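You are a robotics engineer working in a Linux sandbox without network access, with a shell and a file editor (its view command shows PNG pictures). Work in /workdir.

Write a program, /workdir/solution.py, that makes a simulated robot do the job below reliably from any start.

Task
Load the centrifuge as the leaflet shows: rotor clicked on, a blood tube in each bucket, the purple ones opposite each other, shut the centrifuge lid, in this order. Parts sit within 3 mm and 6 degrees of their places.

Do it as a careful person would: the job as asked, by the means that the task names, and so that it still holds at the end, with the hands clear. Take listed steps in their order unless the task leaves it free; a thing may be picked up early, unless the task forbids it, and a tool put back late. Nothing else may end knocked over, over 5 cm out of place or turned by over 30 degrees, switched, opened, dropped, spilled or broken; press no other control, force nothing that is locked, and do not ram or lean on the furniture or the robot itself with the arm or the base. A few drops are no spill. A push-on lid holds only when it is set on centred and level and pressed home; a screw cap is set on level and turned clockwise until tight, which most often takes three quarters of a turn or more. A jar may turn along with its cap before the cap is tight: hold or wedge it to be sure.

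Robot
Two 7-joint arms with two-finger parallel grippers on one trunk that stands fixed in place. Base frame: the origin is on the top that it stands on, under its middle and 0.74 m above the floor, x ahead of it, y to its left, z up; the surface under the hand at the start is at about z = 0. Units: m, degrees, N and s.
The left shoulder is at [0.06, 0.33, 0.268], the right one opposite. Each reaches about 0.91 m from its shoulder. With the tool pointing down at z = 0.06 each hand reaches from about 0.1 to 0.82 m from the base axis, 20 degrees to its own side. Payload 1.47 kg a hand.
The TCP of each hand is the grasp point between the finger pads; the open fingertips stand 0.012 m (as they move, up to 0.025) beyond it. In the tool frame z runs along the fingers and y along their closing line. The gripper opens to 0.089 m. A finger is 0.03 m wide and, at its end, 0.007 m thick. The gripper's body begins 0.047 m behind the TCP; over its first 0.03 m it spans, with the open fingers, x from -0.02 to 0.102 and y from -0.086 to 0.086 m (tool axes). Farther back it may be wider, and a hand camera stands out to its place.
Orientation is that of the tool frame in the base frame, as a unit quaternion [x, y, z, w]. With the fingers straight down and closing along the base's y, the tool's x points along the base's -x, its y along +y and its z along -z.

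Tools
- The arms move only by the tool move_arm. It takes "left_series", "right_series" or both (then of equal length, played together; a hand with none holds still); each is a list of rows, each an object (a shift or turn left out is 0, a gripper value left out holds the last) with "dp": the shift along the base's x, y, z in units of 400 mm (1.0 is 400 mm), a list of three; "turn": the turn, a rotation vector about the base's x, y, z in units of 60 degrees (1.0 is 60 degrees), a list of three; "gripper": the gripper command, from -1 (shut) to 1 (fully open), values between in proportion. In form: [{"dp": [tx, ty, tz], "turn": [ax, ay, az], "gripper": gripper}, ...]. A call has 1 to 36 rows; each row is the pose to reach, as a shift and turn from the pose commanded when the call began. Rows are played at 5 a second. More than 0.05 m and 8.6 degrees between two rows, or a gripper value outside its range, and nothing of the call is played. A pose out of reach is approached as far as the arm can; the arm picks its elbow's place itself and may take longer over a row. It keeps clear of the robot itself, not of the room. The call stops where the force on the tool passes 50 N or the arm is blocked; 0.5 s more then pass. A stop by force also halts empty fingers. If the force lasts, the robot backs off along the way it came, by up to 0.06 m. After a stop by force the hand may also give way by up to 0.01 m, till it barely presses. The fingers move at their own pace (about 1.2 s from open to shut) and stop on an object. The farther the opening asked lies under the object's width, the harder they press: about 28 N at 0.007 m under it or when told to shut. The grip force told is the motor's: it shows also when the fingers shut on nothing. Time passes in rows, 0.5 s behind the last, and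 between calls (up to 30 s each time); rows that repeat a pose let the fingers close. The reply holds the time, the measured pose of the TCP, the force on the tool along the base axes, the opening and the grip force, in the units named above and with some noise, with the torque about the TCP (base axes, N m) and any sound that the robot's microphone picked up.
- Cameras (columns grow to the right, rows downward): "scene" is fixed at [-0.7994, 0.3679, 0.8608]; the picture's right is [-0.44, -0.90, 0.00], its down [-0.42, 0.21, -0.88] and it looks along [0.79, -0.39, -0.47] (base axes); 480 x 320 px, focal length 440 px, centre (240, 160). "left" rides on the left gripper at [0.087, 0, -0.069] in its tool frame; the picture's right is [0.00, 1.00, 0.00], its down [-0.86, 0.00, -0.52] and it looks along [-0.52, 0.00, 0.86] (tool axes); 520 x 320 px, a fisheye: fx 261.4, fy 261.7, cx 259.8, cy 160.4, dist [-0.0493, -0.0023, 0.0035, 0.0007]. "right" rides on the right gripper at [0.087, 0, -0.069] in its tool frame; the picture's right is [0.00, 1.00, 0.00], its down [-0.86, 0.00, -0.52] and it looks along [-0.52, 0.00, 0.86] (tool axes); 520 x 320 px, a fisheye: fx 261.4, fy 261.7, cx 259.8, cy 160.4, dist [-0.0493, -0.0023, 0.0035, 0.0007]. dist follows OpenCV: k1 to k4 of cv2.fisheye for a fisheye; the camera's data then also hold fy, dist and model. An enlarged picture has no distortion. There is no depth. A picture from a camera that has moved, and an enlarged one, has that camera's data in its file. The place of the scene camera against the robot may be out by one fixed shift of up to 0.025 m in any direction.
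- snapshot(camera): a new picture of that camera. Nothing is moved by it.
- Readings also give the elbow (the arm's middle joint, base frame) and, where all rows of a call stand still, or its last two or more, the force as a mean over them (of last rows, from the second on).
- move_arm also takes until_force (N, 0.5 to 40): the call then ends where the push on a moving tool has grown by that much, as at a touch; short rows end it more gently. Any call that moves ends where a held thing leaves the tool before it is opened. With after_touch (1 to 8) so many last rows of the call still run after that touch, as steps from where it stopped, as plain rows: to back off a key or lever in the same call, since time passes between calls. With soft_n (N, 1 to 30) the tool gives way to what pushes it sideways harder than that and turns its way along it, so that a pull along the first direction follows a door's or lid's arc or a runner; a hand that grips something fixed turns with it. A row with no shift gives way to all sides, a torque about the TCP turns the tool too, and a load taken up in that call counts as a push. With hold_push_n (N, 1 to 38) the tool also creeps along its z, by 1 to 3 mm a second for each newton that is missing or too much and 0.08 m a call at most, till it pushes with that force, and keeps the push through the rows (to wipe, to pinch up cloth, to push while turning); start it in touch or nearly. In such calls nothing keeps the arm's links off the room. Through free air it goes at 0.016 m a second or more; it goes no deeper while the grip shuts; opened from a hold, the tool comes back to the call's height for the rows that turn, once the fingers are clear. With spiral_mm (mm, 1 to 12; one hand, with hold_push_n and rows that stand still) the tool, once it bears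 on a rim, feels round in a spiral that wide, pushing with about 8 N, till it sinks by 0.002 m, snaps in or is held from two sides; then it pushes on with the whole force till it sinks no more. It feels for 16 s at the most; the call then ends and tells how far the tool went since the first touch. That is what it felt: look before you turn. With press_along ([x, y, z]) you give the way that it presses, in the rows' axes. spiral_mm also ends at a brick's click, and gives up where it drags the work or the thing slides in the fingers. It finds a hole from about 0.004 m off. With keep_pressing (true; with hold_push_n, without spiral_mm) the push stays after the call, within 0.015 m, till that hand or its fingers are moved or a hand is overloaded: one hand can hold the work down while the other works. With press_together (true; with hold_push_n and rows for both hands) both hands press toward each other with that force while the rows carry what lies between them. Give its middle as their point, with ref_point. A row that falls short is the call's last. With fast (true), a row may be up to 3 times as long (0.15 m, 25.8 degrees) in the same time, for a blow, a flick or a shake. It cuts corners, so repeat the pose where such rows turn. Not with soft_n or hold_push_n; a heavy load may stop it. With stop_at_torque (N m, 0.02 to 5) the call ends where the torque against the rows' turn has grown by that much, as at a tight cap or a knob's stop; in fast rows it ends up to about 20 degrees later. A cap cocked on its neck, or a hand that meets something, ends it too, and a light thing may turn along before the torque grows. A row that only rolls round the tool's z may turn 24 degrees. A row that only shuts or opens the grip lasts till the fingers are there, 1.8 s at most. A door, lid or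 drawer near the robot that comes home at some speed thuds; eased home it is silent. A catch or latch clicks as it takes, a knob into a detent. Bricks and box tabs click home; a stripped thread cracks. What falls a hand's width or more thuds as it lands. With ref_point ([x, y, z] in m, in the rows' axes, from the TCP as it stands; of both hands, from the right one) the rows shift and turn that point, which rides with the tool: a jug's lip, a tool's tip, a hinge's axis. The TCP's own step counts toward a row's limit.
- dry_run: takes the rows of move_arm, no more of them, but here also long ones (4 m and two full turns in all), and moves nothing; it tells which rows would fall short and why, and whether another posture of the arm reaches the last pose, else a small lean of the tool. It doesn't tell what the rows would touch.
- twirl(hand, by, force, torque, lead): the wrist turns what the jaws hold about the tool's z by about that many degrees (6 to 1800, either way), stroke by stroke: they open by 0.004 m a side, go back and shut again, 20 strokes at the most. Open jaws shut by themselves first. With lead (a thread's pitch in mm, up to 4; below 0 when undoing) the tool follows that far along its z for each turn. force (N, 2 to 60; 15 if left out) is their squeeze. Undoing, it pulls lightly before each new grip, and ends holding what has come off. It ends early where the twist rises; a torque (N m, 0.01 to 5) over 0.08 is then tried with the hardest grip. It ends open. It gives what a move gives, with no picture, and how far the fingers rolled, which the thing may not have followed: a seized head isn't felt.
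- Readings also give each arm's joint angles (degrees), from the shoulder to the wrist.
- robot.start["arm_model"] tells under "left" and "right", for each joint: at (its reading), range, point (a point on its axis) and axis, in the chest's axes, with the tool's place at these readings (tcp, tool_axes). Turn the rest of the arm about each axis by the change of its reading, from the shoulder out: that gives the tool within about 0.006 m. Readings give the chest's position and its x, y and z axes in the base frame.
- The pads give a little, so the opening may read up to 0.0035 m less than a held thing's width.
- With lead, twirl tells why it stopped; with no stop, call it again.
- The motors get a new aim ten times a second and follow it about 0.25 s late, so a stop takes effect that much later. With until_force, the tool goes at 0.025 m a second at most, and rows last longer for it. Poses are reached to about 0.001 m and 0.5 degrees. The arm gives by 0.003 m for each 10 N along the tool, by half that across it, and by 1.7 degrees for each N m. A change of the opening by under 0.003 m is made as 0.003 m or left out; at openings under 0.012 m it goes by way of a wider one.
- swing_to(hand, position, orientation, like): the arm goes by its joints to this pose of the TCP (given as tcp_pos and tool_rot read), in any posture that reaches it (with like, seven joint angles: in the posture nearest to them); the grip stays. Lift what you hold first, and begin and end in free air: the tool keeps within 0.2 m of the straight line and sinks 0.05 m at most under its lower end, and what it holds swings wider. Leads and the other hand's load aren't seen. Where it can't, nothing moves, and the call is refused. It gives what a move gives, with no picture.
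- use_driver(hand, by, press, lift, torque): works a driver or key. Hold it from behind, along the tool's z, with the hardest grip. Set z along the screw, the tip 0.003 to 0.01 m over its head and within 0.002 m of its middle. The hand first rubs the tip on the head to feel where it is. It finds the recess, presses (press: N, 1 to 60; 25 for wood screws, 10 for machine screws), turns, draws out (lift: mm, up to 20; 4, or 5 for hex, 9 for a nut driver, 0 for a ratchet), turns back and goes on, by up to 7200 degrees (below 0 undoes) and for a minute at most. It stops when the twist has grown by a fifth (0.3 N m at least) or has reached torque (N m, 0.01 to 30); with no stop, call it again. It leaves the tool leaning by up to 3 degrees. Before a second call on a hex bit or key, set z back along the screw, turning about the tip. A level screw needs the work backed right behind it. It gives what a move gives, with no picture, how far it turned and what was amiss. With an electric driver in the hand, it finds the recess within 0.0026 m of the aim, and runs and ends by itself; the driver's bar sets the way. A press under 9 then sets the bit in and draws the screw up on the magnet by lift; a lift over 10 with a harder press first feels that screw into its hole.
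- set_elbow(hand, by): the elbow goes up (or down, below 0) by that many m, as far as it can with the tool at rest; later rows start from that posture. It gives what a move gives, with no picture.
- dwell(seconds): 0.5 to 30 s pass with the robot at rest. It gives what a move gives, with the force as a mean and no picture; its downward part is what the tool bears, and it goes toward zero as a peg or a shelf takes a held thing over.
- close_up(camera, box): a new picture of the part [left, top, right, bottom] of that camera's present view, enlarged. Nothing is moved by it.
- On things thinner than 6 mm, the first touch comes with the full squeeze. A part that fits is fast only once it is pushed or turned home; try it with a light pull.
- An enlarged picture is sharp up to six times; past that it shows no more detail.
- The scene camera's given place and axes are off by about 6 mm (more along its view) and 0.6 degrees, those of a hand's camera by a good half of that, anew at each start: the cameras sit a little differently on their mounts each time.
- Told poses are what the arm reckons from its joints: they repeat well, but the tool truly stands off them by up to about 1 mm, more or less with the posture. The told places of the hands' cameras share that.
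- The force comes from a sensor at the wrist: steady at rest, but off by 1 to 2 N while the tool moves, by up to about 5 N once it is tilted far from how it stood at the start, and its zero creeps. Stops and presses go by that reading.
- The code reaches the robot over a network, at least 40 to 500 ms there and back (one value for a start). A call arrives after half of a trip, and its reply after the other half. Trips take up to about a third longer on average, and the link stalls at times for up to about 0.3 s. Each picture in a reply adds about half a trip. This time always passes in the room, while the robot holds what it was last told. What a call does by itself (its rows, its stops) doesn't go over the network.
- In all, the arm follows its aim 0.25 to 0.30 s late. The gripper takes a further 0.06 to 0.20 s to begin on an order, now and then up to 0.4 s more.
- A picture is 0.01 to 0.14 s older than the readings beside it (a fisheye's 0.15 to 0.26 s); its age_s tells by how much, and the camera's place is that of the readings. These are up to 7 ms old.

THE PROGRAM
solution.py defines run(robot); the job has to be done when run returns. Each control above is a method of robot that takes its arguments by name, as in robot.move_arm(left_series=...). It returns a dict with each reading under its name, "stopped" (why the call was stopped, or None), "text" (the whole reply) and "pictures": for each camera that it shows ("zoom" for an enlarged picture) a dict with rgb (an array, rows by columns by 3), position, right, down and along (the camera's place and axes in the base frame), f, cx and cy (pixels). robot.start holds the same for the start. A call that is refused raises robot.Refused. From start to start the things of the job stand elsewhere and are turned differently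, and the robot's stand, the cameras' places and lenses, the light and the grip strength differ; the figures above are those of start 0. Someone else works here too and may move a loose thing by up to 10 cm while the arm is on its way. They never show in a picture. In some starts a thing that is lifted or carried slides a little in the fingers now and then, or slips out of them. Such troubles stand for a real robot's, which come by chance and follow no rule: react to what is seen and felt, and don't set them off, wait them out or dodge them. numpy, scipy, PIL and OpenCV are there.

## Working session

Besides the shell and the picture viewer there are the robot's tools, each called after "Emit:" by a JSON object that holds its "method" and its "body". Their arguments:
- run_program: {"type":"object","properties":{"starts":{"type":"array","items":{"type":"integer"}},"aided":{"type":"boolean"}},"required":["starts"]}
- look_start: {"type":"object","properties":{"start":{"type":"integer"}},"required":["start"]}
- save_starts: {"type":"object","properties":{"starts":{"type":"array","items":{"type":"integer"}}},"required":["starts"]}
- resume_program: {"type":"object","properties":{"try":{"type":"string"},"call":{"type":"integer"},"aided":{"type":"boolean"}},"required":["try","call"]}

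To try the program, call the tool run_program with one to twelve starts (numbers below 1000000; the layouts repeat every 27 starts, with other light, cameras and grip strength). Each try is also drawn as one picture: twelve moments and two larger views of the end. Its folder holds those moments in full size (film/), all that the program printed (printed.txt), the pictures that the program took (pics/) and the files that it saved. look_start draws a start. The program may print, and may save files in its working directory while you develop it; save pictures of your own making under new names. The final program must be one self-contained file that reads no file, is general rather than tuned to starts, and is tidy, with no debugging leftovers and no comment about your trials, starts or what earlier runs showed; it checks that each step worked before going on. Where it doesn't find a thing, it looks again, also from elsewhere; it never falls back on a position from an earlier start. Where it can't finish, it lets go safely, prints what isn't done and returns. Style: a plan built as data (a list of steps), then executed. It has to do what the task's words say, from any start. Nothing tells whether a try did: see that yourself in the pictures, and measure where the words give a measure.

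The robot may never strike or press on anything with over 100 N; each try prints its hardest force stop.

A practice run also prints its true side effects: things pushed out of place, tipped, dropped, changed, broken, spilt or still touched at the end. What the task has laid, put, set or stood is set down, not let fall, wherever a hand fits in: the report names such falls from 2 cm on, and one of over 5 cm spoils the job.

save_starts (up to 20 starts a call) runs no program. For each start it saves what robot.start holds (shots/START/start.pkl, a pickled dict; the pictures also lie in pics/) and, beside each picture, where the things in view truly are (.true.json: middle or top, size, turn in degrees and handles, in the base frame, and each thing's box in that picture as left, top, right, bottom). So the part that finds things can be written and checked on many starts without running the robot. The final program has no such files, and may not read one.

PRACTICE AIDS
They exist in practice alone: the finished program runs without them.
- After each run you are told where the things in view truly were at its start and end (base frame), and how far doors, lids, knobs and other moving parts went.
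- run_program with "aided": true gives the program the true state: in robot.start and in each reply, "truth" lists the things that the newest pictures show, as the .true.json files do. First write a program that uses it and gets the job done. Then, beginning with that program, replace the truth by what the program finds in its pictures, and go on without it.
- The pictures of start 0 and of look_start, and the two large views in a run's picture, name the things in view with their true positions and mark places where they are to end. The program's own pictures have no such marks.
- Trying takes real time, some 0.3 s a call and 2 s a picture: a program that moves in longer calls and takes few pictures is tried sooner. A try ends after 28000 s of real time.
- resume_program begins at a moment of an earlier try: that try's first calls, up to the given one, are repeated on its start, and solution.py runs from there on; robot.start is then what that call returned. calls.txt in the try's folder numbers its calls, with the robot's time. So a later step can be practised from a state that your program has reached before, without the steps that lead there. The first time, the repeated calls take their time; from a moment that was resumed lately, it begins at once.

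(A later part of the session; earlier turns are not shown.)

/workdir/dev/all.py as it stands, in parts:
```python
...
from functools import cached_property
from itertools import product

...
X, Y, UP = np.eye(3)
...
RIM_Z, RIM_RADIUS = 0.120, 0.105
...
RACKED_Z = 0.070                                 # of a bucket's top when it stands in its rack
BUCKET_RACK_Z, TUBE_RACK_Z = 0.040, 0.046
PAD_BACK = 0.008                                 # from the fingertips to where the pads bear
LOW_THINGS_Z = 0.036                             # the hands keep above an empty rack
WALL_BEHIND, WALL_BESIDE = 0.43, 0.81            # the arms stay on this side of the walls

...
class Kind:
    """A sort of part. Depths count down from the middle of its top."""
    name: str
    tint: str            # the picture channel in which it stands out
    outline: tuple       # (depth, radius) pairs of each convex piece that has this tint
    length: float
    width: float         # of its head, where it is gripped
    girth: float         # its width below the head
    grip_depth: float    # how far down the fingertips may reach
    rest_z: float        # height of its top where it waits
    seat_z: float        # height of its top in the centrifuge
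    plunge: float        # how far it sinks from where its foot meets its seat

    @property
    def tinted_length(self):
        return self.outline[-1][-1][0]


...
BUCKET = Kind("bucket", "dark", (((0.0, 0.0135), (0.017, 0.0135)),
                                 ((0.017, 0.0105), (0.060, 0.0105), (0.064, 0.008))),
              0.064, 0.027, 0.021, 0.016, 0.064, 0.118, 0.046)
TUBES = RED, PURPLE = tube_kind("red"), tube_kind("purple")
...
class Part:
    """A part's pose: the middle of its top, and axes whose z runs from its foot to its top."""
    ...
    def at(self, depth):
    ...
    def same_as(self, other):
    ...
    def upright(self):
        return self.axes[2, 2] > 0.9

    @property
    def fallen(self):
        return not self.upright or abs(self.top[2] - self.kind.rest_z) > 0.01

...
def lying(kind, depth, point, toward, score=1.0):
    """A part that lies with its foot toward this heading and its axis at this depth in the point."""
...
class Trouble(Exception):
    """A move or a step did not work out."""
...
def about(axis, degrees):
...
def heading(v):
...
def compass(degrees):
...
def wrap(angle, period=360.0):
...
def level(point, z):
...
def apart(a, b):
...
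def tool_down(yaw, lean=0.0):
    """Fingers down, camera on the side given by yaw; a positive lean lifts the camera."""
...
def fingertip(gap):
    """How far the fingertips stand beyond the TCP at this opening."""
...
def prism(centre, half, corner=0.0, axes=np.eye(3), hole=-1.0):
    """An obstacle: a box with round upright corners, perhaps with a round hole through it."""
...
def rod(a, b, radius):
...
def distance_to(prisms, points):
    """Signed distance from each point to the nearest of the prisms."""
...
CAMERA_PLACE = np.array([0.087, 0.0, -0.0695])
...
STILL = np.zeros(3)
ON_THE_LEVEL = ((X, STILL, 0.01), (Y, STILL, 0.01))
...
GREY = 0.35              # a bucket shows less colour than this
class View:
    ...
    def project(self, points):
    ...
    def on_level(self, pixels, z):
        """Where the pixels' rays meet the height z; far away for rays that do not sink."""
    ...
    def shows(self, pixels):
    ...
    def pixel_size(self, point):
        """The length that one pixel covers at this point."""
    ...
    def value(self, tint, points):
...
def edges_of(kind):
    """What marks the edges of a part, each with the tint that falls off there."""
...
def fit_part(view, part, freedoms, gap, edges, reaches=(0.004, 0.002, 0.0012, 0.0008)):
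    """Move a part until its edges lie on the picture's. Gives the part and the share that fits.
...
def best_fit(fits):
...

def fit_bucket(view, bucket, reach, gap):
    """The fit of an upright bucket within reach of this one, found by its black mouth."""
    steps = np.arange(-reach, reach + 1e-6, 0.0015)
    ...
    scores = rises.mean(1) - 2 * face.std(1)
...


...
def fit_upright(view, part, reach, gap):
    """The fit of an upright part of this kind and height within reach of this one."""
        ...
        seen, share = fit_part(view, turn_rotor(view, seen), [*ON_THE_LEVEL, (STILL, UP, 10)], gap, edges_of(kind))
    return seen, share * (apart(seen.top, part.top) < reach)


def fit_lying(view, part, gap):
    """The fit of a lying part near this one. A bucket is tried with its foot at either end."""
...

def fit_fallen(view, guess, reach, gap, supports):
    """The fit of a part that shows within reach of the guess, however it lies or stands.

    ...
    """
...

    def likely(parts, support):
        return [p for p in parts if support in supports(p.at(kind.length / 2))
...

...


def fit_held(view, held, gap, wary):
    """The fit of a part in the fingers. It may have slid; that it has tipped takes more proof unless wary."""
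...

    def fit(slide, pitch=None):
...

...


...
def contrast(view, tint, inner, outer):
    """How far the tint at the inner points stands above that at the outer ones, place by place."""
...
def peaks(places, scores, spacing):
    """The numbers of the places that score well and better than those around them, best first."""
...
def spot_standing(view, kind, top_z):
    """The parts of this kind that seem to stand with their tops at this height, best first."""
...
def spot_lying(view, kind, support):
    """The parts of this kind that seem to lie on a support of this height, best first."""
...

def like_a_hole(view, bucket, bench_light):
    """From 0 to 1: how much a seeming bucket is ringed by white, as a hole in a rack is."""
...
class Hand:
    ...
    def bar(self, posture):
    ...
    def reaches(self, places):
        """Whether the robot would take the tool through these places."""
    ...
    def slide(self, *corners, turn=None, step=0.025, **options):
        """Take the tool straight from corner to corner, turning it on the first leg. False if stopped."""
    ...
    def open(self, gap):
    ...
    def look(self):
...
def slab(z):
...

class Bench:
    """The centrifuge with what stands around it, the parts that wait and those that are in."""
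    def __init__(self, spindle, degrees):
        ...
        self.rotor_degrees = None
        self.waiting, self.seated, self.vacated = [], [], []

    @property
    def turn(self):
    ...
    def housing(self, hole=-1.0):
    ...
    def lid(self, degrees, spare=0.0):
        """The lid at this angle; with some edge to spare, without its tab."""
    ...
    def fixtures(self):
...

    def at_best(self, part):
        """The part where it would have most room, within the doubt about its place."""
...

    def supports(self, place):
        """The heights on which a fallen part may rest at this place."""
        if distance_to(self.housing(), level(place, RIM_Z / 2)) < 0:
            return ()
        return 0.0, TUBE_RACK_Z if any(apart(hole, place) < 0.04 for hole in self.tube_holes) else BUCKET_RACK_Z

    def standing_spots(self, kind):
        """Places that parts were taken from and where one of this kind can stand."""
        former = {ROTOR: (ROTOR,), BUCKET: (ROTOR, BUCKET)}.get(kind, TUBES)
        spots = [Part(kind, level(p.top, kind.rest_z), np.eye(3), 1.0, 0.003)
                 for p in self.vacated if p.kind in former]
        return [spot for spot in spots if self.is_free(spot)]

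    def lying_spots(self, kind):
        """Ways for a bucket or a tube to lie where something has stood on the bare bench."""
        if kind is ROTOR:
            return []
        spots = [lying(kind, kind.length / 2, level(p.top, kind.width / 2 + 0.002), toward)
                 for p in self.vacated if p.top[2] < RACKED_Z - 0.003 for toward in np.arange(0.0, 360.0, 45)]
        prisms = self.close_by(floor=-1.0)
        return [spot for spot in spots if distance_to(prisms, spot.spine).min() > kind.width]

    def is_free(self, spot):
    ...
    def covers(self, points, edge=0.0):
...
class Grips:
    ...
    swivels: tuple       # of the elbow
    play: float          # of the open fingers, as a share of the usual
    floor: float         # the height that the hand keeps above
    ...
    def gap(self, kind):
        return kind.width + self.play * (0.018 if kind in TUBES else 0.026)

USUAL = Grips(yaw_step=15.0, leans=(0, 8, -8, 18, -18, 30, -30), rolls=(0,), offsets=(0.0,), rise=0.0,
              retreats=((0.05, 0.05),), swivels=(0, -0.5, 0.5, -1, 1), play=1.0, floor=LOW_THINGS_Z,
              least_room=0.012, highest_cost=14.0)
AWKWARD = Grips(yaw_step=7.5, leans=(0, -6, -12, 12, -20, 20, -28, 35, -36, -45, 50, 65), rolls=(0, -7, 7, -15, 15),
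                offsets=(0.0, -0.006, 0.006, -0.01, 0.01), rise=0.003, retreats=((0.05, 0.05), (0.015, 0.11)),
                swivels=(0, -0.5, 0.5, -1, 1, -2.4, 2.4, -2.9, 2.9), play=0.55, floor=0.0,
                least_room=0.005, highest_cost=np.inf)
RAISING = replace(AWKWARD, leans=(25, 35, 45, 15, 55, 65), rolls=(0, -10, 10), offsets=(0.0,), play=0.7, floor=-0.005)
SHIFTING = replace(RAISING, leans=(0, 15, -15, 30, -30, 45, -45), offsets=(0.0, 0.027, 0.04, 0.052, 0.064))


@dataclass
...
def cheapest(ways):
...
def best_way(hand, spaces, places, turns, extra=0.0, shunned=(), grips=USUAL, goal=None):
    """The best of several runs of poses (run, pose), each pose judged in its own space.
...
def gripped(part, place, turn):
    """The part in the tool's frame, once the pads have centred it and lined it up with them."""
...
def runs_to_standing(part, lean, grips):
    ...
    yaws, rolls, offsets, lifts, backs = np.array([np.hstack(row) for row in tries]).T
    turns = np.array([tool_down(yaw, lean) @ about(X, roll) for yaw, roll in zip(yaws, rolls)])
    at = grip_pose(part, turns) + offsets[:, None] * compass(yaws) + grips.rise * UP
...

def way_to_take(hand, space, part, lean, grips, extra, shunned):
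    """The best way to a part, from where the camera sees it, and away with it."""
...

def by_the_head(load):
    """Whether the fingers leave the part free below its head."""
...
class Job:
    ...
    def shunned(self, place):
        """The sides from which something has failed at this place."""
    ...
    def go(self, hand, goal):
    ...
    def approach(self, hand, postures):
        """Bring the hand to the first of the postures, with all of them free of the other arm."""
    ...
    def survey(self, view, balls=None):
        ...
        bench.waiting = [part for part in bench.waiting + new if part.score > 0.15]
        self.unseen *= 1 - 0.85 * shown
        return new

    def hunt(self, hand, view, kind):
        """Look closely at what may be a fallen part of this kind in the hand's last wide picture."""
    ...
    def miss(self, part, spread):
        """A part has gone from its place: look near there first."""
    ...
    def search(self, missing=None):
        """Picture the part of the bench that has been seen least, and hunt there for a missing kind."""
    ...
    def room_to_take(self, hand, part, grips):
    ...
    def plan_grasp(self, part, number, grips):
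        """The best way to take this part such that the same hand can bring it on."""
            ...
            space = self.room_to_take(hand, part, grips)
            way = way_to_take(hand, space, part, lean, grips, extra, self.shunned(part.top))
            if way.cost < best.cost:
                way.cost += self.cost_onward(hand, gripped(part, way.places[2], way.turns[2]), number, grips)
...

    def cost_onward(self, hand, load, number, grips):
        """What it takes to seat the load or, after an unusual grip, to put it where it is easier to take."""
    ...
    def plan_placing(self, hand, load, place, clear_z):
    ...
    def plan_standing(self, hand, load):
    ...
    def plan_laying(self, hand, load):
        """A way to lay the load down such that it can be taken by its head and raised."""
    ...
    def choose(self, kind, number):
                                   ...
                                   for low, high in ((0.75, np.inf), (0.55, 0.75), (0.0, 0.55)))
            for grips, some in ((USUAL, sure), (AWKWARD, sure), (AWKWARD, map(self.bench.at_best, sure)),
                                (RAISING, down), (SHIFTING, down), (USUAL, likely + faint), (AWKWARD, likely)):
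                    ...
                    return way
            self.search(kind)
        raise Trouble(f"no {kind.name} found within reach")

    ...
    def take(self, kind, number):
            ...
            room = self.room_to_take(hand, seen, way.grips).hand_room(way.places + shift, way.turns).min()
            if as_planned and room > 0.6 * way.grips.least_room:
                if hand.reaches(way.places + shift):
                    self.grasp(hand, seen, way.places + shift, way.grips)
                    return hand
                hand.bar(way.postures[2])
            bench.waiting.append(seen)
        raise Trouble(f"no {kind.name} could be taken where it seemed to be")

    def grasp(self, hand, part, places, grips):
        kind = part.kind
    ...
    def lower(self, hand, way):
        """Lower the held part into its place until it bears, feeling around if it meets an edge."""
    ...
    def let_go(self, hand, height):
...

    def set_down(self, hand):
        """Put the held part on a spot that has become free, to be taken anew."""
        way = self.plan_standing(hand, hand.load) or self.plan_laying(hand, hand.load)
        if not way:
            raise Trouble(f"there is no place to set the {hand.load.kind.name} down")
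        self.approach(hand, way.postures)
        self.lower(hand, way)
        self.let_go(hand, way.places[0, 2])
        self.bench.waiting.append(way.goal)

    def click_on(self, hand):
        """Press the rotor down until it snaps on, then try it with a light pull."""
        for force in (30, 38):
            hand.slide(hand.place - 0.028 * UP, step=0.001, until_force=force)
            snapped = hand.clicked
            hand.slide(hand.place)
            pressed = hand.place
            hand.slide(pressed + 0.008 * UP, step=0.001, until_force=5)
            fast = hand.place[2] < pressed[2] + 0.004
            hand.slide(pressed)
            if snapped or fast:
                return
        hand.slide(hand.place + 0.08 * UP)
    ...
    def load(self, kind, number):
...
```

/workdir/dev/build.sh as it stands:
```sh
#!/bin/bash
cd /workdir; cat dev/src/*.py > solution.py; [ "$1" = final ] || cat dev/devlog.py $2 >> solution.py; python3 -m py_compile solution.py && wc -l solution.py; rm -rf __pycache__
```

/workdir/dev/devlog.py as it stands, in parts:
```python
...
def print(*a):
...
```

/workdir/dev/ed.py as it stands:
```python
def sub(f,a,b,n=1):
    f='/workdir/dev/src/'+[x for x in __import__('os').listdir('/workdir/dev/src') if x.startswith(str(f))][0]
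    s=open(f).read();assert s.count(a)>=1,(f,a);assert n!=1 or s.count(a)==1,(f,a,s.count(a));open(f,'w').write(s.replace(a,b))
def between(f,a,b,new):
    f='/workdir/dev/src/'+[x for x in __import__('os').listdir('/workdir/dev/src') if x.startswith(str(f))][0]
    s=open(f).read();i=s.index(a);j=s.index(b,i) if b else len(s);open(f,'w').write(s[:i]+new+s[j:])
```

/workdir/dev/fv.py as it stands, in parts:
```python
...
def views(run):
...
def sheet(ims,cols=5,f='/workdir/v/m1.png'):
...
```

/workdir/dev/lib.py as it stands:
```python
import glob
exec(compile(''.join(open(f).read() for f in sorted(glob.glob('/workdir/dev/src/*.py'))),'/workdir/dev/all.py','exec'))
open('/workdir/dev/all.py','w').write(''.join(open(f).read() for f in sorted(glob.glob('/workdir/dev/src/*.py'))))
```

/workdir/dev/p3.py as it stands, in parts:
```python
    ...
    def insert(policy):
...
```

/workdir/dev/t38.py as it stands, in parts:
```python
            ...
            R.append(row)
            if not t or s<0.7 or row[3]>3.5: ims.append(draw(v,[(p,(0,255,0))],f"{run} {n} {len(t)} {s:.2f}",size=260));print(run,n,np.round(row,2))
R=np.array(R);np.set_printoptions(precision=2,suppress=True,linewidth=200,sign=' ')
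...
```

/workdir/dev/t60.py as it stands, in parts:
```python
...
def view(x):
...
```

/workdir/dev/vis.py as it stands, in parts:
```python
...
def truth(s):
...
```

View /workdir/v/m1.png

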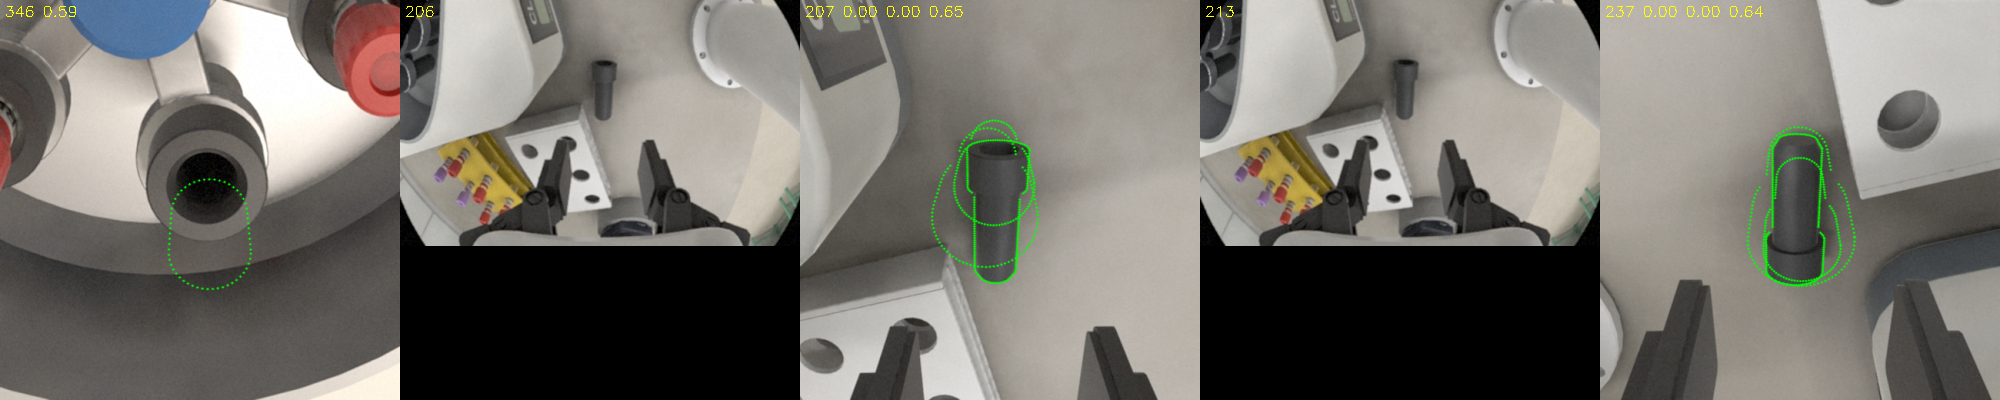

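```bash
cd /workdir/dev; cat > t64.py <<'EOF'
"""best wide picture of a place in a run, cropped: t64.py RUN:START x y fromcall ..."""
from fv import *
ims=[]
for a in sys.argv[1:]:
    run,x,y,n0=a.split(',');p=np.array([float(x),float(y),0.02]);L,V=views(run)
    c=[(np.linalg.norm(v.place-p)+1.0*apart(v.place,p),n) for n,v in V.items() if n>int(n0) and v.bend is not None and v.shows(v.project(p[None]))[0] and v.project(p)[1]<215 and 60<v.project(p)[1]]
    n=min(c)[1];v=V[n];u=v.project(p);r=min(0.11/v.pixel_size(p),150)
    M=np.array([[200/r,0,200-u[0]*200/r],[0,200/r,200-u[1]*200/r]])
    im=cv2.warpAffine(v.picture['rgb'],M,(400,400),flags=cv2.INTER_CUBIC);cv2.putText(im,f'{run} {n}',(4,16),0,0.5,(255,255,0));ims.append(im)
sheet(ims,4)
EOF
for s in 216000 216002 216008; do python3 lg.py 035:$s | grep -E "chosen bucket" | tail -8 | cut -c1-60 | tr '\n' ';'; echo; done; python3 - <<'EOF'
import sys; sys.path.insert(0,'/workdir/dev')
import vis
print([ {k:t[k] for k in ('name','size')} for t in vis.truth(0) if 'rack' in t['name']])
EOF
```

```text
   chosen bucket [349 136] right 1.7 lean 0;   chosen bucket [91 -116] right 8.1 lean 45;   chosen bucket [89 -117] right 9.4 lean 45;   chosen bucket [89 -117] right 11.6 lean 45;   chosen bucket [89 -117] right 15.3 lean 45;   chosen bucket [89 -117] right 17.1 lean 45;   chosen bucket [89 -117] right 16.1 lean -25;   chosen bucket [359 51] right 4.8 lean 18;
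   chosen bucket [7 -187] right 5.5 lean 18;   chosen bucket [225 -357] right 4.6 lean -18;   chosen bucket [161 -193] left 4.0 lean 0;   chosen bucket [85 -158] left 1.1 lean 0;   chosen bucket [131 -15] right 2.6 lean 0;   chosen bucket [131 -97] right 3.0 lean 0;   chosen bucket [172 -122] right 3.2 lean 0;   chosen bucket [175 -130] right 22.6 lean 0;
   chosen bucket [156 10] right 2.8 lean 0;   chosen bucket [461 -302] right 5.9 lean -8;   chosen bucket [425 -354] right 5.2 lean -8;   chosen bucket [136 -94] left 3.3 lean 0;   chosen bucket [206 -47] right 4.0 lean 0;   chosen bucket [206 -90] right 2.1 lean 0;   chosen bucket [205 -45] left 3.1 lean 0;   chosen bucket [275 98] left 6.7 lean 0;
[]
```

```bash
cd /workdir/dev; python3 lg.py 035:216008 190 320 | grep -E "chosen" | cut -c1-60 | tr '\n' ';'; python3 t64.py 035:216000,0.09,-0.12,190 035:216000,0.207,-0.152,410 035:216002,0.165,-0.12,100 035:216005,0.298,-0.014,160 035:216008,0.12,-0.13,190 035:216010,0.093,-0.147,300 035:216012,0.152,0.099,200 035:216021,0.227,0.449,200
```

```text
   chosen bucket [163 -183] right 24.8 lean -30;   chosen bucket [164 -185] right 24.8 lean 0;   chosen bucket [165 -185] left 27.1 lean -25;   chosen bucket [163 -182] left 26.5 lean -15;   chosen bucket [163 -183] right 27.3 lean 0;   chosen bucket [165 -185] right 27.8 lean 30;
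```

View /workdir/v/m1.png

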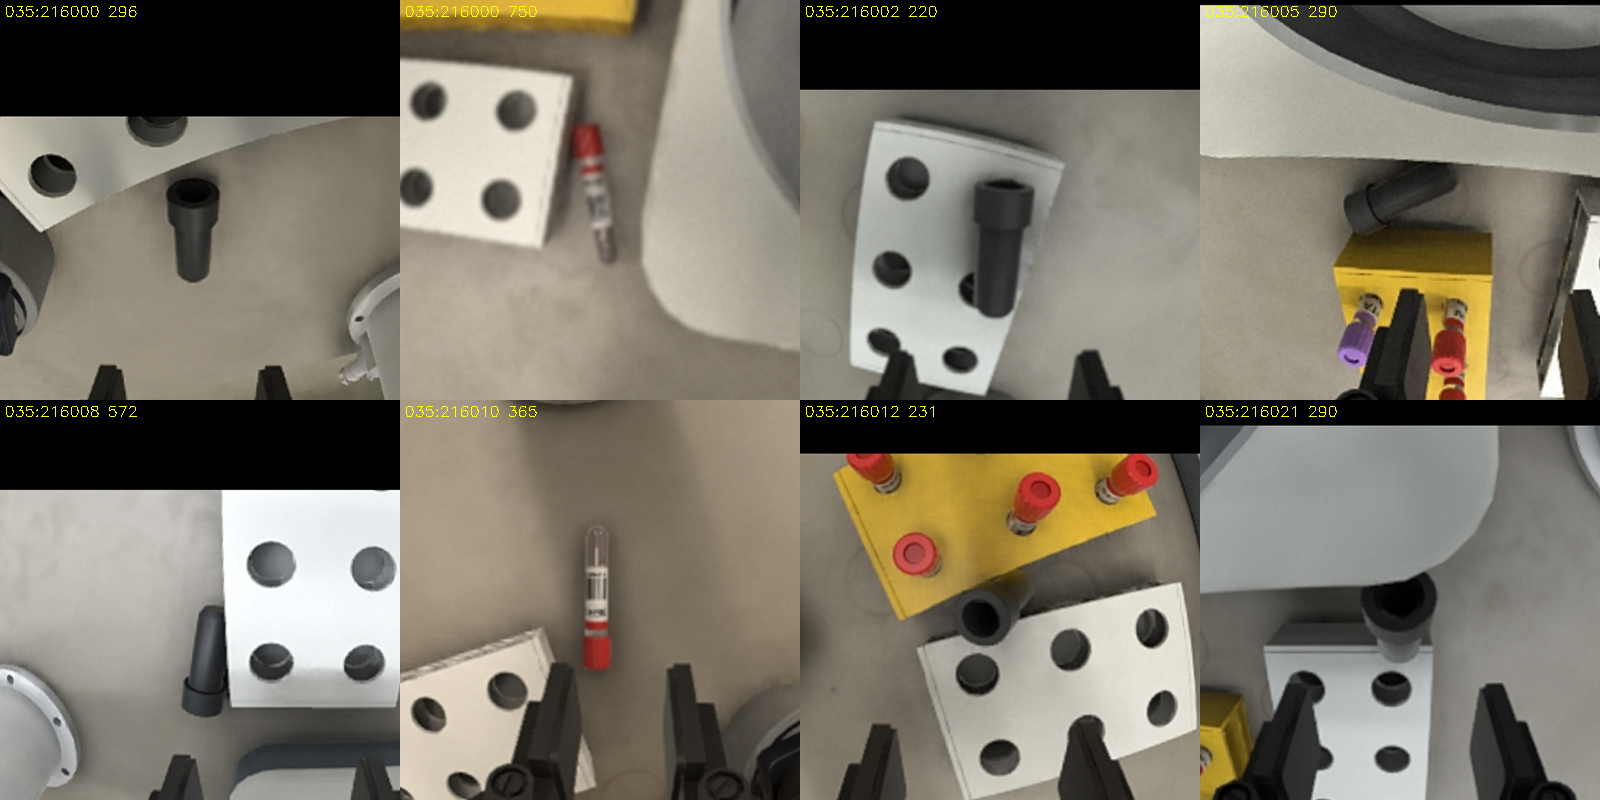

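```bash
cd /workdir/dev; python3 lg.py 035:216002 218 242 | grep -v -E "waiting|swing|snapshot|close_up" | cut -c1-140 | head -24; echo; python3 lg.py 035:216012 200 272 | grep -E "chosen|fit" | awk '!/share 0.00/' | cut -c1-110 | head -24; echo;  python3 lg.py 035:216005 240 330 | grep -E "chosen|fit" | awk '!/share 0.00/' | cut -c1-110 | head -14
```

```text
218 423s r move_ [459.9 -330.1 329.7] F[-0.7 -0.1 0.1] g53.2 1r  
   fit bucket up [113.5 -65.5 64.0] d [-17.2 31.5 0.0] tilt 0.0 share 0.47
   fit bucket up [138.7 -98.0 64.0] d [0.0 0.0 0.0] tilt 0.0 share 0.00
   fit bucket up [170.1 -122.2 64.0] d [0.0 0.0 0.0] tilt 0.0 share 0.00
   fit bucket up [159.7 -111.5 104.0] d [0.0 0.0 0.0] tilt 0.0 share 0.00
   fit bucket fallen [176.7 -128.5 54.1] d [3.8 0.4 40.4] tilt 5.1 share 0.53
   chosen bucket [172 -122] right 3.2 lean 0
223 431s r move_ [131.0 -96.8 135.0] F[-0.2 -0.3 -0.4] g53.2 1r  
   fit bucket up [197.3 -108.4 64.0] d [25.6 13.6 0.0] tilt 0.0 share 0.36
   fit bucket up [170.1 -122.2 64.0] d [0.0 0.0 0.0] tilt 0.0 share 0.00
   fit bucket fallen [174.8 -130.5 54.1] d [-9.7 -15.7 40.4] tilt 1.7 share 0.66
   chosen bucket [175 -130] right 22.6 lean 0
229 446s r move_ [171.5 -122.4 134.7] F[-0.3 0.1 -0.4] g45.1 1r  
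   fit bucket up [163.0 -116.5 64.0] d [0.0 0.0 0.0] tilt 0.0 share 0.00
   fit bucket up [134.3 -97.1 64.0] d [0.0 0.0 0.0] tilt 0.0 share 0.00
   fit bucket up [131.3 -93.8 104.0] d [0.0 0.0 0.0] tilt 0.0 share 0.00
   fit bucket fallen [173.1 -127.2 53.3] d [-1.7 3.3 -0.8] tilt 2.4 share 0.53
235 dry_run None
236 458s r move_ [134.0 -98.1 133.8] F[-0.2 0.2 -0.1] g45.1 1r [-2 2 -1] 
237 462s r move_ [133.8 -98.2 68.2] F[0.0 0.2 -0.2] g45.1 15r [0 0 -66]until_force=6 
238 464s r move_ [133.7 -98.3 68.0] F[-0.2 0.1 -0.2] g21.3 1r  
239 466s r move_ [133.9 -98.3 199.7] F[-0.1 0.4 0.0] g21.3 8r [0 0 131] 
  > set_down
   fit bucket held [461.5 -417.6 178.8] d [6.0 1.1 -0.5] tilt 10.0 share 0.58

   fit bucket up [145.7 89.4 64.0] d [2.6 -2.8 0.0] tilt 0.0 share 0.55
   fit bucket up [146.8 100.1 110.0] d [2.4 0.5 0.0] tilt 0.0 share 0.34
   fit bucket fallen [166.3 114.4 13.7] d [31.5 47.9 0.0] tilt 168.7 share 0.44
   chosen bucket [158 108] left 8.8 lean -6
   fit bucket up [144.3 85.6 64.0] d [-13.3 -22.3 0.0] tilt 0.0 share 0.74
   chosen bucket [144 86] left 5.1 lean -8
   fit bucket up [149.3 86.2 64.0] d [5.0 0.5 0.0] tilt 0.0 share 0.33
   fit bucket fallen [114.6 66.5 14.1] d [8.2 -7.0 0.4] tilt 17.6 share 0.27
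   fit bucket up [148.0 85.7 64.0] d [1.7 -7.8 0.0] tilt 0.0 share 0.41
   chosen bucket [162 116] left 12.0 lean -20
   fit bucket fallen [136.4 84.5 53.3] d [44.9 22.6 39.6] tilt 22.5 share 0.37
   fit bucket up [145.4 87.9 64.0] d [-1.0 -4.3 0.0] tilt 0.0 share 0.52
   fit bucket up [139.3 89.0 110.0] d [-1.0 -3.1 0.0] tilt 0.0 share 0.33
   fit bucket fallen [145.3 88.0 64.0] d [20.5 26.4 50.3] tilt 87.0 share 0.46
   chosen bucket [158 62] right 3.7 lean 18
   fit bucket up [145.7 87.4 64.0] d [-12.4 25.6 0.0] tilt 0.0 share 0.41
   fit bucket up [145.7 87.5 64.0] d [2.3 -3.0 0.0] tilt 0.0 share 0.44
   fit bucket fallen [164.1 113.4 13.3] d [35.9 47.7 -0.4] tilt 173.9 share 0.40
   fit bucket fallen [122.1 76.0 14.1] d [-9.1 -19.7 0.4] tilt 8.9 share 0.40
   fit bucket up [144.6 87.9 64.0] d [2.5 0.0 0.0] tilt 0.0 share 0.55
   fit bucket up [144.9 97.4 110.0] d [3.0 0.5 0.0] tilt 0.0 share 0.26
   fit bucket fallen [144.6 87.9 64.0] d [7.9 20.0 50.3] tilt 87.0 share 0.45
   chosen bucket [145 92] left 6.4 lean 8
   fit bucket fallen [153.2 100.0 13.7] d [-18.4 59.3 0.0] tilt 172.3 share 0.41

   chosen bucket [166 -49] right 3.0 lean 0
   fit bucket up [172.4 -40.7 64.0] d [6.4 8.1 0.0] tilt 0.0 share 0.47
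   fit bucket fallen [234.2 -65.7 54.1] d [0.7 18.6 40.4] tilt 3.0 share 0.32
   fit bucket fallen [205.4 -61.2 14.1] d [-15.3 -22.7 0.4] tilt 31.2 share 0.40
   chosen bucket [207 -38] left 2.9 lean 0
   fit bucket up [176.6 -40.1 64.0] d [-30.2 -1.7 0.0] tilt 0.0 share 0.38
   fit bucket fallen [237.2 -58.9 53.3] d [3.2 29.4 39.6] tilt 1.8 share 0.44
   fit bucket fallen [159.2 17.1 59.3] d [-13.6 55.1 45.6] tilt 172.9 share 0.49
   fit bucket fallen [166.7 -38.5 14.1] d [4.1 -3.2 0.4] tilt 5.3 share 0.34
   fit bucket fallen [269.4 -59.5 60.1] d [33.9 37.3 46.4] tilt 0.1 share 0.61
   fit bucket fallen [278.1 45.6 14.1] d [-41.8 52.8 0.4] tilt 172.3 share 0.37
   chosen bucket [269 -60] right 24.0 lean 0
   fit bucket fallen [225.3 -98.3 14.1] d [63.0 61.9 0.4] tilt 170.0 share 0.39
   fit bucket fallen [308.0 17.5 13.3] d [20.3 60.8 -0.4] tilt 172.8 share 0.93
```

```bash
cd /workdir/dev; cat > t65.py <<'EOF'
from fv import *
L,V=views('035:216000');ims=[]
for c,deg,z in (((0.149,-0.070),-45,0.04),((0.249,-0.004),-41,0.046)):
    c=np.r_[c,z];cand=sorted((apart(v.place,c)+0.3*v.place[2],n) for n,v in V.items() if n>410 and v.bend is not None and v.shows(v.project(c[None]))[0] and 70<v.project(c)[1]<190)
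    for _,n in cand[:2]:
        v=V[n];g=np.arange(-0.1,0.1,0.0005)+0.00025;P=c+np.stack([*np.meshgrid(g,-g),np.zeros((400,400))],-1)@about(UP,deg).T
        u=(v.project(P)-0.5).astype(np.float32);im=cv2.remap(v.picture['rgb'],u[...,0],u[...,1],cv2.INTER_CUBIC)
        for k in range(0,400,20): im[k,:8]=(0,0,255);im[:8,k]=(0,0,255)
        im[200,::4]=(255,0,0);im[::4,200]=(255,0,0);ims.append(im)
sheet(ims,4)
EOF
python3 t65.py
```

```text
(no output)
```

View /workdir/v/m1.png

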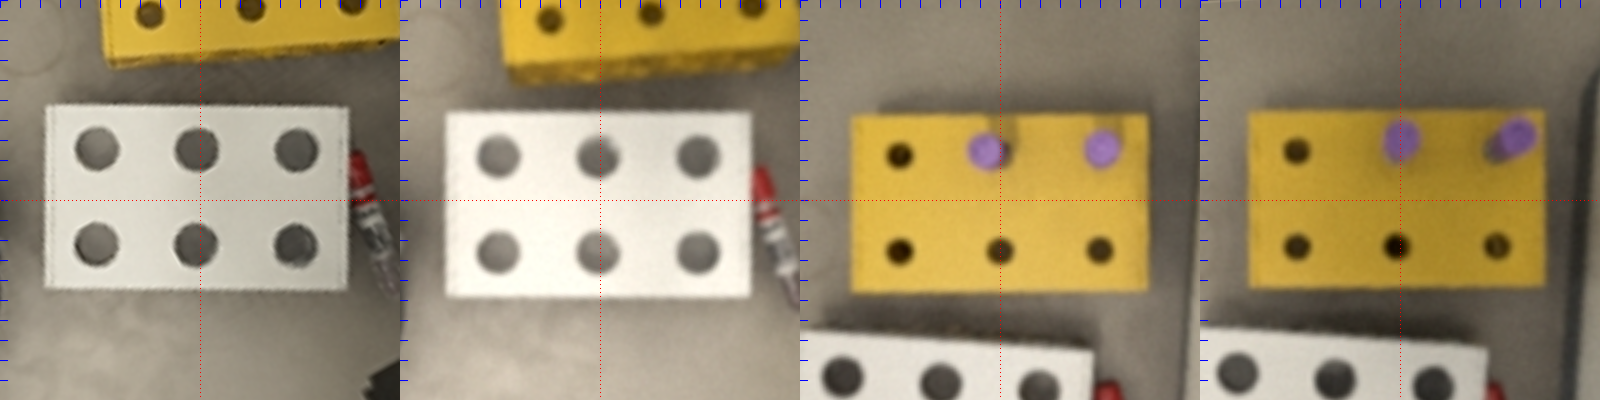

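```bash
cd /workdir/dev; cp -r src src_035; cat > /tmp/e.py <<'EOF'
from ed import *
# ---- sizes
sub(1,"BUCKET_RACK_Z, TUBE_RACK_Z = 0.040, 0.046\n","""BUCKET_RACK_Z, TUBE_RACK_Z = 0.040, 0.046
RACK_HALF = (0.075, 0.045)                       # of either rack's length and width
RACK_HOLES = np.array(list(product((-0.05, 0.0, 0.05), (-0.024, 0.024), [0.0])))
""")
sub(1,"        return self.axes[2, 2] > 0.9\n","        return self.axes[2, 2] > 0.5\n")
sub(1,"        return not self.upright or abs(","        return self.axes[2, 2] < 0.99 or abs(")
# ---- seeing
sub(3,'''def fit_bucket(view, bucket, reach, gap):''','''def has_tint(view, part):
    """Whether the picture shows the part's own colour where the part is thought to be."""
    points = np.linspace(part.top, part.at(part.kind.tinted_length), 7)
    if part.kind is BUCKET:
        return np.median(view.value("colour", points)) < GREY
    return np.median(view.value(part.kind.tint, points)) > 0.2


def fit_bucket(view, bucket, reach, gap):''')
sub(3,"    return seen, share * (apart(seen.top, part.top) < reach)","    return seen, share * (apart(seen.top, part.top) < reach and has_tint(view, seen))")
sub(3,'''def fit_fallen(view, guess, reach, gap, supports):''','''def fit_leaning(view, bucket, gap):
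    """The fit of a bucket that leans on something, with its mouth near this one's."""
    freedoms = [(shift, STILL, 0.01) for shift in np.eye(3)] + [(STILL, axis, 15) for axis in (X, Y)]
    fits = [fit_part(view, replace(bucket, axes=about(axis, tilt)), freedoms, gap, edges_of(BUCKET))
            for axis in compass(np.arange(0.0, 360.0, 45)) for tilt in (18, 38)]
    return best_fit((seen, share - 0.08) for seen, share in fits if seen.upright and seen.at(BUCKET.length)[2] > -0.008)


def fit_fallen(view, guess, reach, gap, supports):''')
between(3,'''    def likely(parts, support):''','''def fit_held''','''    def likely(parts):
        return [p for p in parts if np.linalg.norm(np.cross(p.at(middle) - view.place, sight)) < reach]

    def borne(parts, support):
        return [p for p in parts if support in supports(p.at(kind.length / 2))][:3]

    for support in (0.0, BUCKET_RACK_Z, TUBE_RACK_Z):
        fits += [fit_lying(view, part, gap) for part in borne(likely(spot_lying(view, kind, support)), support)]
        standing = likely(spot_standing(view, kind, kind.rest_z + support)) if kind is BUCKET or not support else []
        standing = [part for part, share in (fit_upright(view, p, 0.015, gap) for p in standing[:3]) if share > 0.3]
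        fits += [fit_part(view, part, ON_THE_LEVEL, gap, edges_of(kind), (0.0012, 0.0008))
                 for part in borne(standing, support)]
        fits += [fit_leaning(view, part, gap) for part in standing[:1] if kind is BUCKET]
    return best_fit(fit for fit in fits if fit[1] and has_tint(view, fit[0]))


''')
sub(3,'''def like_a_hole(view''','''def spot_holes(view):
    """The places of what looks like a hole in the top of the white rack."""
    pixels = np.array(list(product(*(np.arange(1.0, side, 2) for side in view.size))))
    places = view.on_level(pixels[view.shows(pixels)], BUCKET_RACK_Z)
    places, ring = places[np.linalg.norm(places - view.place, axis=1) < 0.5], compass(np.arange(0, 360, 45.0))
    scores = contrast(view, "dark", [places + 0.008 * d for d in ring], [places + 0.0145 * d for d in ring])
    holes = [places[i] for i in peaks(places, 2 * scores, 0.02)]
    return [hole for hole in holes if np.median(view.value("colour", hole + 0.017 * ring)) < GREY]


def like_a_hole(view''')
# ---- bench
sub(5,'''class Bench:''','''def rack_around(holes, z):
    """The rack of this height that has at least five of its holes at these places, or None."""
    holes, corner = [level(hole, 0.0) for hole in holes], RACK_HOLES[-1]
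    poses = [((a + b) / 2, about(UP, heading(a - b) + side * heading(corner))) for a, b in combinations(holes, 2)
             for side in (-1, 1) if abs(apart(a, b) - 2 * np.linalg.norm(corner)) < 0.008]
    misses = [np.sort(cdist(middle + RACK_HOLES @ axes.T, holes).min(1))[4] for middle, axes in poses]
    if min(misses, default=1.0) > 0.007:
        return None
    middle, axes = poses[np.argmin(misses)]
    return prism(level(middle, z / 2), (*RACK_HALF, z / 2), axes=axes)


class Bench:''')
sub(1,"from itertools import product","from itertools import combinations, product")
sub(5,"        self.waiting, self.seated, self.vacated = [], [], []\n","        self.waiting, self.seated, self.vacated = [], [], []\n        self.racks = {}          # those that have been found, by their heights\n")
between(5,'''    @property
    def tube_holes(self):''','''    def at_best(''','''    def note_racks(self, bucket_holes):
        tubes = [p.top for p in self.waiting + self.vacated if p.kind in TUBES and p.score > 0.6 and not p.fallen]
        for z, holes in ((BUCKET_RACK_Z, bucket_holes), (TUBE_RACK_Z, tubes)):
            rack = rack_around(holes, z)
            if rack is not None:
                self.racks[z] = rack

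    def close_by(self, without=None, floor=0.0):
        """Obstacles for short moves between the small things."""
        parts = [p for p in self.waiting if p.score > 0.45 and not (without and p.same_as(without))] + self.seated
        small = [rod(p.at(p.kind.length), p.top, p.kind.width / 2) for p in parts] + list(self.racks.values())
        return self.fixtures() + self.housing(RIM_RADIUS) + self.lid(self.lid_angle) + [slab(floor)] + small

''')
between(5,'''    def supports(self, place):''','''    def standing_spots(''','''    def supports(self, place):
        """The heights on which a fallen part may rest at this place."""
        low = level(place, 0.02)
        if distance_to(self.housing(), low) < 0:
            return []
        gaps = {z: distance_to([rack], low) for z, rack in self.racks.items()}
        return [0.0] * all(gap > 0 for gap in gaps.values()) + [z for z, gap in gaps.items() if gap < 0.006]

    def shoves(self, part):
        """Start, end and cost of each straight push that slides a part on the bench more into the open."""
        prisms, radius = self.close_by(part, -1.0) + self.housing(), part.kind.width / 2
        spine, found = level(part.spine, radius), []
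        for way, length in product(compass(np.arange(0.0, 360.0, 7.5)), (0.06, 0.1, 0.14)):
            rooms = distance_to(prisms, spine + np.linspace(0, length, 8)[:, None, None] * way).min(1)
            free = rooms.min() > min(rooms[0], radius) - 0.003 and self.covers(spine[3] + length * way, 0.06)
            if free and rooms[-1] > min(rooms[0] + 0.012, 0.04):
                behind = ((spine[3] - spine) @ way).max() + radius + 0.019
                found.append((spine[3] - behind * way, spine[3] + (length - 0.03) * way,
                              100 * max(0.06 - rooms[-1], 0) + 20 * length))
        return sorted(found, key=lambda shove: shove[2])[::1 + len(found) // 20]

''')
sub(5,'''        spots = [lying(kind, kind.length / 2, level(p.top, kind.width / 2 + 0.002), toward)
                 for p in self.vacated if p.top[2] < RACKED_Z - 0.003 for toward in np.arange(0.0, 360.0, 45)]''',
'''        spots = [lying(kind, kind.length / 2, level(p.top, kind.width / 2 + 0.006), toward)
                 for p in self.vacated if p.top[2] < RACKED_Z - 0.003 for toward in np.arange(0.0, 360.0, 45)]''')
# ---- ways
sub(6,"    play: float          # of the open fingers, as a share of the usual","    play: float          # of the open fingers, as a share of the usual; none if they stay shut")
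sub(6,"        return kind.width + self.play * (0.018 if kind in TUBES else 0.026)","        return kind.width + self.play * (0.018 if kind in TUBES else 0.026) if self.play else 0.0")
sub(6,"offsets=(0.0, 0.027, 0.04, 0.052, 0.064))\n","offsets=(0.0, 0.027, 0.04, 0.052, 0.064))\nPUSHING = replace(RAISING, yaw_step=90.0, leans=(0, 15, -15, 30, -30, 45), rolls=(0, -12, 12, -24, 24, -36, 36), play=0)\n")
sub(6,"    turns = np.array([tool_down(yaw, lean) @ about(X, roll) for yaw, roll in zip(yaws, rolls)])",
"""    tilt = Rotation.align_vectors([part.axes[:, 2]], [UP])[0].as_matrix()
    turns = np.array([tilt @ tool_down(yaw, lean) @ about(X, roll) for yaw, roll in zip(yaws, rolls)])""")
between(6,'''def way_to_take(''','''def by_the_head''','''def runs_to_push(shoves, lean, grips):
    """The same for shut fingers that go down behind a part and slide along the bench."""
    places, turns, costs = [], [], []
    for (start, end, cost), aside, roll in product(shoves, np.arange(0, 360, grips.yaw_step), grips.rolls):
        turn = tool_down(heading(end - start) + aside, lean) @ about(X, roll)
        tips = level(np.linspace(start, end, 4), 0.002 + np.abs(turn[2, :2]) @ [0.015, 0.007])
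        low = tips - fingertip(0.0) * turn[:, 2]
        places.append([level(low[0], 0.135), level(low[0], 0.07), *low, level(low[-1], 0.16)])
        turns.append(turn)
        costs.append(cost + abs(roll) / 12)
    return np.array(places), np.array(turns), np.array(costs)


def way_to_take(hand, space, part, runs, grips, extra, shunned):
    """The best of the runs to a part, from where the camera sees it, and away with it."""
    places, turns, costs = runs
    spaces, plainest = [space] * places.shape[1], costs.argmin()
    if part.upright and grips is not PUSHING:
        spaces[-1] = replace(space, gap=part.kind.width, load=gripped(part, places[plainest, 2], turns[plainest]))
    eyes = places[:, 0] + turns @ CAMERA_PLACE
    hidden = distance_to(space.prisms, np.linspace(part.top + 0.01 * UP, eyes, 25, axis=1)).min(1) < 0.008
    return best_way(hand, spaces, places, np.repeat(turns[:, None], len(spaces), 1),
                    extra + costs + 5 * hidden, shunned, grips, part)


''')
# ---- job
sub(7,"        self.unseen *= 1 - 0.85 * shown\n","        bench.note_racks(spot_holes(view))\n        self.unseen *= 1 - 0.85 * shown\n")
sub(7,'''            way = way_to_take(hand, space, part, lean, grips, extra, self.shunned(part.top))
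''','''            runs = (runs_to_standing if part.upright else runs_to_lying)(part, lean, grips)
            way = way_to_take(hand, space, part, runs, grips, extra, self.shunned(part.top))
''')
sub(7,'''    def cost_onward(''','''    def plan_push(self, part):
        """The best way to shove a part on the bench to where it can be taken."""
        shoves = self.bench.shoves(part) if part.spine[:, 2].min() < 0.025 else []
        return cheapest(way_to_take(hand, self.room_to_take(hand, part, PUSHING), part,
                                    runs_to_push(shoves, lean, PUSHING), PUSHING, abs(lean) / 16, self.shunned(part.top))
                        for lean, hand in product(PUSHING.leans, self.workers) if shoves)

    def cost_onward(''')
between(7,'''            for grips, some in ((USUAL, sure)''','''            self.search(kind)
        raise Trouble(f"no {kind.name} found''','''            stuck = [p for p in sure + down if p.fallen and len(self.shunned(p.top)) > 1]
            loose = down + [p for p in sure if p.fallen or (kind is BUCKET and looks > 3)]
            for grips, some in ((PUSHING, stuck), (USUAL, sure), (AWKWARD, sure), (AWKWARD, map(self.bench.at_best, sure)),
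                                (RAISING, down), (SHIFTING, down), (PUSHING, loose),
                                (USUAL, likely + faint), (AWKWARD, likely)):
                ways = (self.plan_push(p) if grips is PUSHING else self.plan_grasp(p, number, grips) for p in some)
                way = next(filter(None, ways), None)
                if way:
                    return way
''')
sub(7,'''            if as_planned and room > 0.6 * way.grips.least_room:
                if hand.reaches(way.places + shift):
                    self.grasp(hand, seen, way.places + shift, way.grips)
                    return hand
                hand.bar(way.postures[2])
            bench.waiting.append(seen)
''','''            if not as_planned or room < 0.6 * way.grips.least_room:
                bench.waiting.append(seen)
            elif not hand.reaches(way.places + shift):
                hand.bar(way.postures[2])
                bench.waiting.append(seen)
            elif way.grips is PUSHING:
                self.shove(hand, seen, way.places + shift)
            else:
                self.grasp(hand, seen, way.places + shift, way.grips)
                return hand
''')
sub(7,'''    def grasp(self, hand, part, places, grips):''','''    def shove(self, hand, part, places):
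        """Slide a part along the bench with shut fingers, gently, and look where it has got to."""
        over, near, start, *_, end, clear = places
        hand.slide(over)
        if hand.slide(near, start, step=0.005, until_force=5):
            hand.slide(end, step=0.005, until_force=5)
        hand.slide(level(hand.place, clear[2]))
        hand.open(USUAL.gap(part.kind))
        self.failures.append((part.top, hand.turn))
        self.miss(replace(part, top=hand.place), 0.1)
        self.hunt(hand, hand.look(), part.kind)

    def grasp(self, hand, part, places, grips):''')
between(7,'''    def set_down(self, hand):''','''    def click_on(''','''    def set_down(self, hand):
        """Put the held part on a spot that has become free, to be taken anew."""
        way = self.plan_standing(hand, hand.load) or self.plan_laying(hand, hand.load)
        if not way:
            return self.let_down(hand)
        self.approach(hand, way.postures)
        self.lower(hand, way)
        self.let_go(hand, way.places[0, 2])
        self.bench.waiting.append(way.goal)

    def let_down(self, hand):
        """Lower the held part on a free spot until it touches, whichever way it hangs, and let go."""
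        kind, plain = hand.load.kind, Part(BUCKET, 0.01 * UP, tool_down(0))
        way = cheapest(self.plan_placing(hand, plain, spot, 0.16) for spot in self.bench.standing_spots(BUCKET))
        if not way:
            raise Trouble(f"there is no place to set the {kind.name} down")
        self.approach(hand, way.postures)
        hand.slide(level(hand.place, 0.02), step=0.005, until_force=4)
        self.let_go(hand, way.places[0, 2])
        self.miss(way.goal, 0.08)

''')
EOF
PYTHONPATH=. python3 /tmp/e.py; ./build.sh dev; cat > t66.py <<'EOF'
"""rack detection on logged wide pictures; tint values of seat fits"""
from fv import *
import glob,time
TRUE={0:(0.148,-0.071,-45),1:(0.212,0.078,45),4:(0.148,-0.141,-45),10:(0.205,-0.094,0),21:(0.255,0.545,-90)}
for k,v in {6:4,11:1,12:1,26:1,22:10}.items(): TRUE[k]=TRUE[v]
for d in sorted(glob.glob('/workdir/runs/034_start*')):
    run=d[14:17]+':'+d.split('start')[1];s=int(run[4:])%27;t=TRUE.get(s,TRUE[0]);L,V=views(run);out=[];t0=time.time();W=[(n,v) for n,v in V.items() if v.bend is not None and n<330]
    for n,v in W:
        r=rack_around(spot_holes(v),0.04)
        if r is not None: out.append((n,apart(r,t)*1000,abs(wrap(heading(r[8:].reshape(3,3)[:,0])-t[2],180))))
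    O=np.array(out).reshape(-1,3);dt=(time.time()-t0)/len(W)
    T=[np.median(V[e[1]].value(p.kind.tint,np.linspace(p.top,p.at(p.kind.tinted_length),7))) for e in L if e[0]=='fit_part' and e[2]['free']=='up' and e[2]['share']>0.6 and e[1] in V for p in [part(e[2]['seen'])] if p.kind is not BUCKET]
    print(run,len(W),'found',len(O),'first',O[:1,0],'err',O[:,1].round(0).astype(int).tolist()[:14],'max deg',O[:,2].max(initial=0).round(1),f'{dt:.2f}s tint',np.sort(T)[:2].round(2),flush=True)
EOF
python3 t66.py
```

```text
2273 solution.py
034:162001 22 found 8 first [24.] err [2, 2, 2, 2, 2, 2, 1, 2] max deg 1.4 0.14s tint [0.96 0.98]
034:162004 17 found 3 first [28.] err [4, 3, 3] max deg 1.6 0.14s tint [0.99 1.  ]
034:162011 17 found 5 first [22.] err [4, 3, 1, 1, 4] max deg 1.7 0.15s tint [1. 1.]
034:162016 13 found 2 first [100.] err [1, 2] max deg 1.4 0.15s tint [0.99 1.  ]
034:162018 15 found 5 first [24.] err [2, 1, 1, 1, 2] max deg 2.2 0.15s tint [0.98 0.98]
034:162021 15 found 6 first [25.] err [1, 4, 3, 4, 2, 1] max deg 1.5 0.15s tint [0.94 0.95]
034:162022 14 found 5 first [22.] err [2, 2, 2, 1, 1] max deg 1.0 0.15s tint [1. 1.]
034:162023 16 found 6 first [29.] err [1, 2, 1, 1, 1, 1] max deg 0.9 0.15s tint [0.96 0.96]
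034:162026 29 found 12 first [24.] err [3, 1, 1, 2, 42, 6, 1, 2, 2, 3, 2, 2] max deg 89.9 0.13s tint [1. 1.]
034:189004 14 found 7 first [27.] err [1, 2, 2, 2, 3, 2, 1] max deg 0.9 0.15s tint [1. 1.]
034:189016 15 found 3 first [228.] err [1, 2, 2] max deg 1.1 0.15s tint [1. 1.]
034:189026 18 found 5 first [27.] err [2, 4, 4, 0, 3] max deg 1.1 0.16s tint [1. 1.]
```

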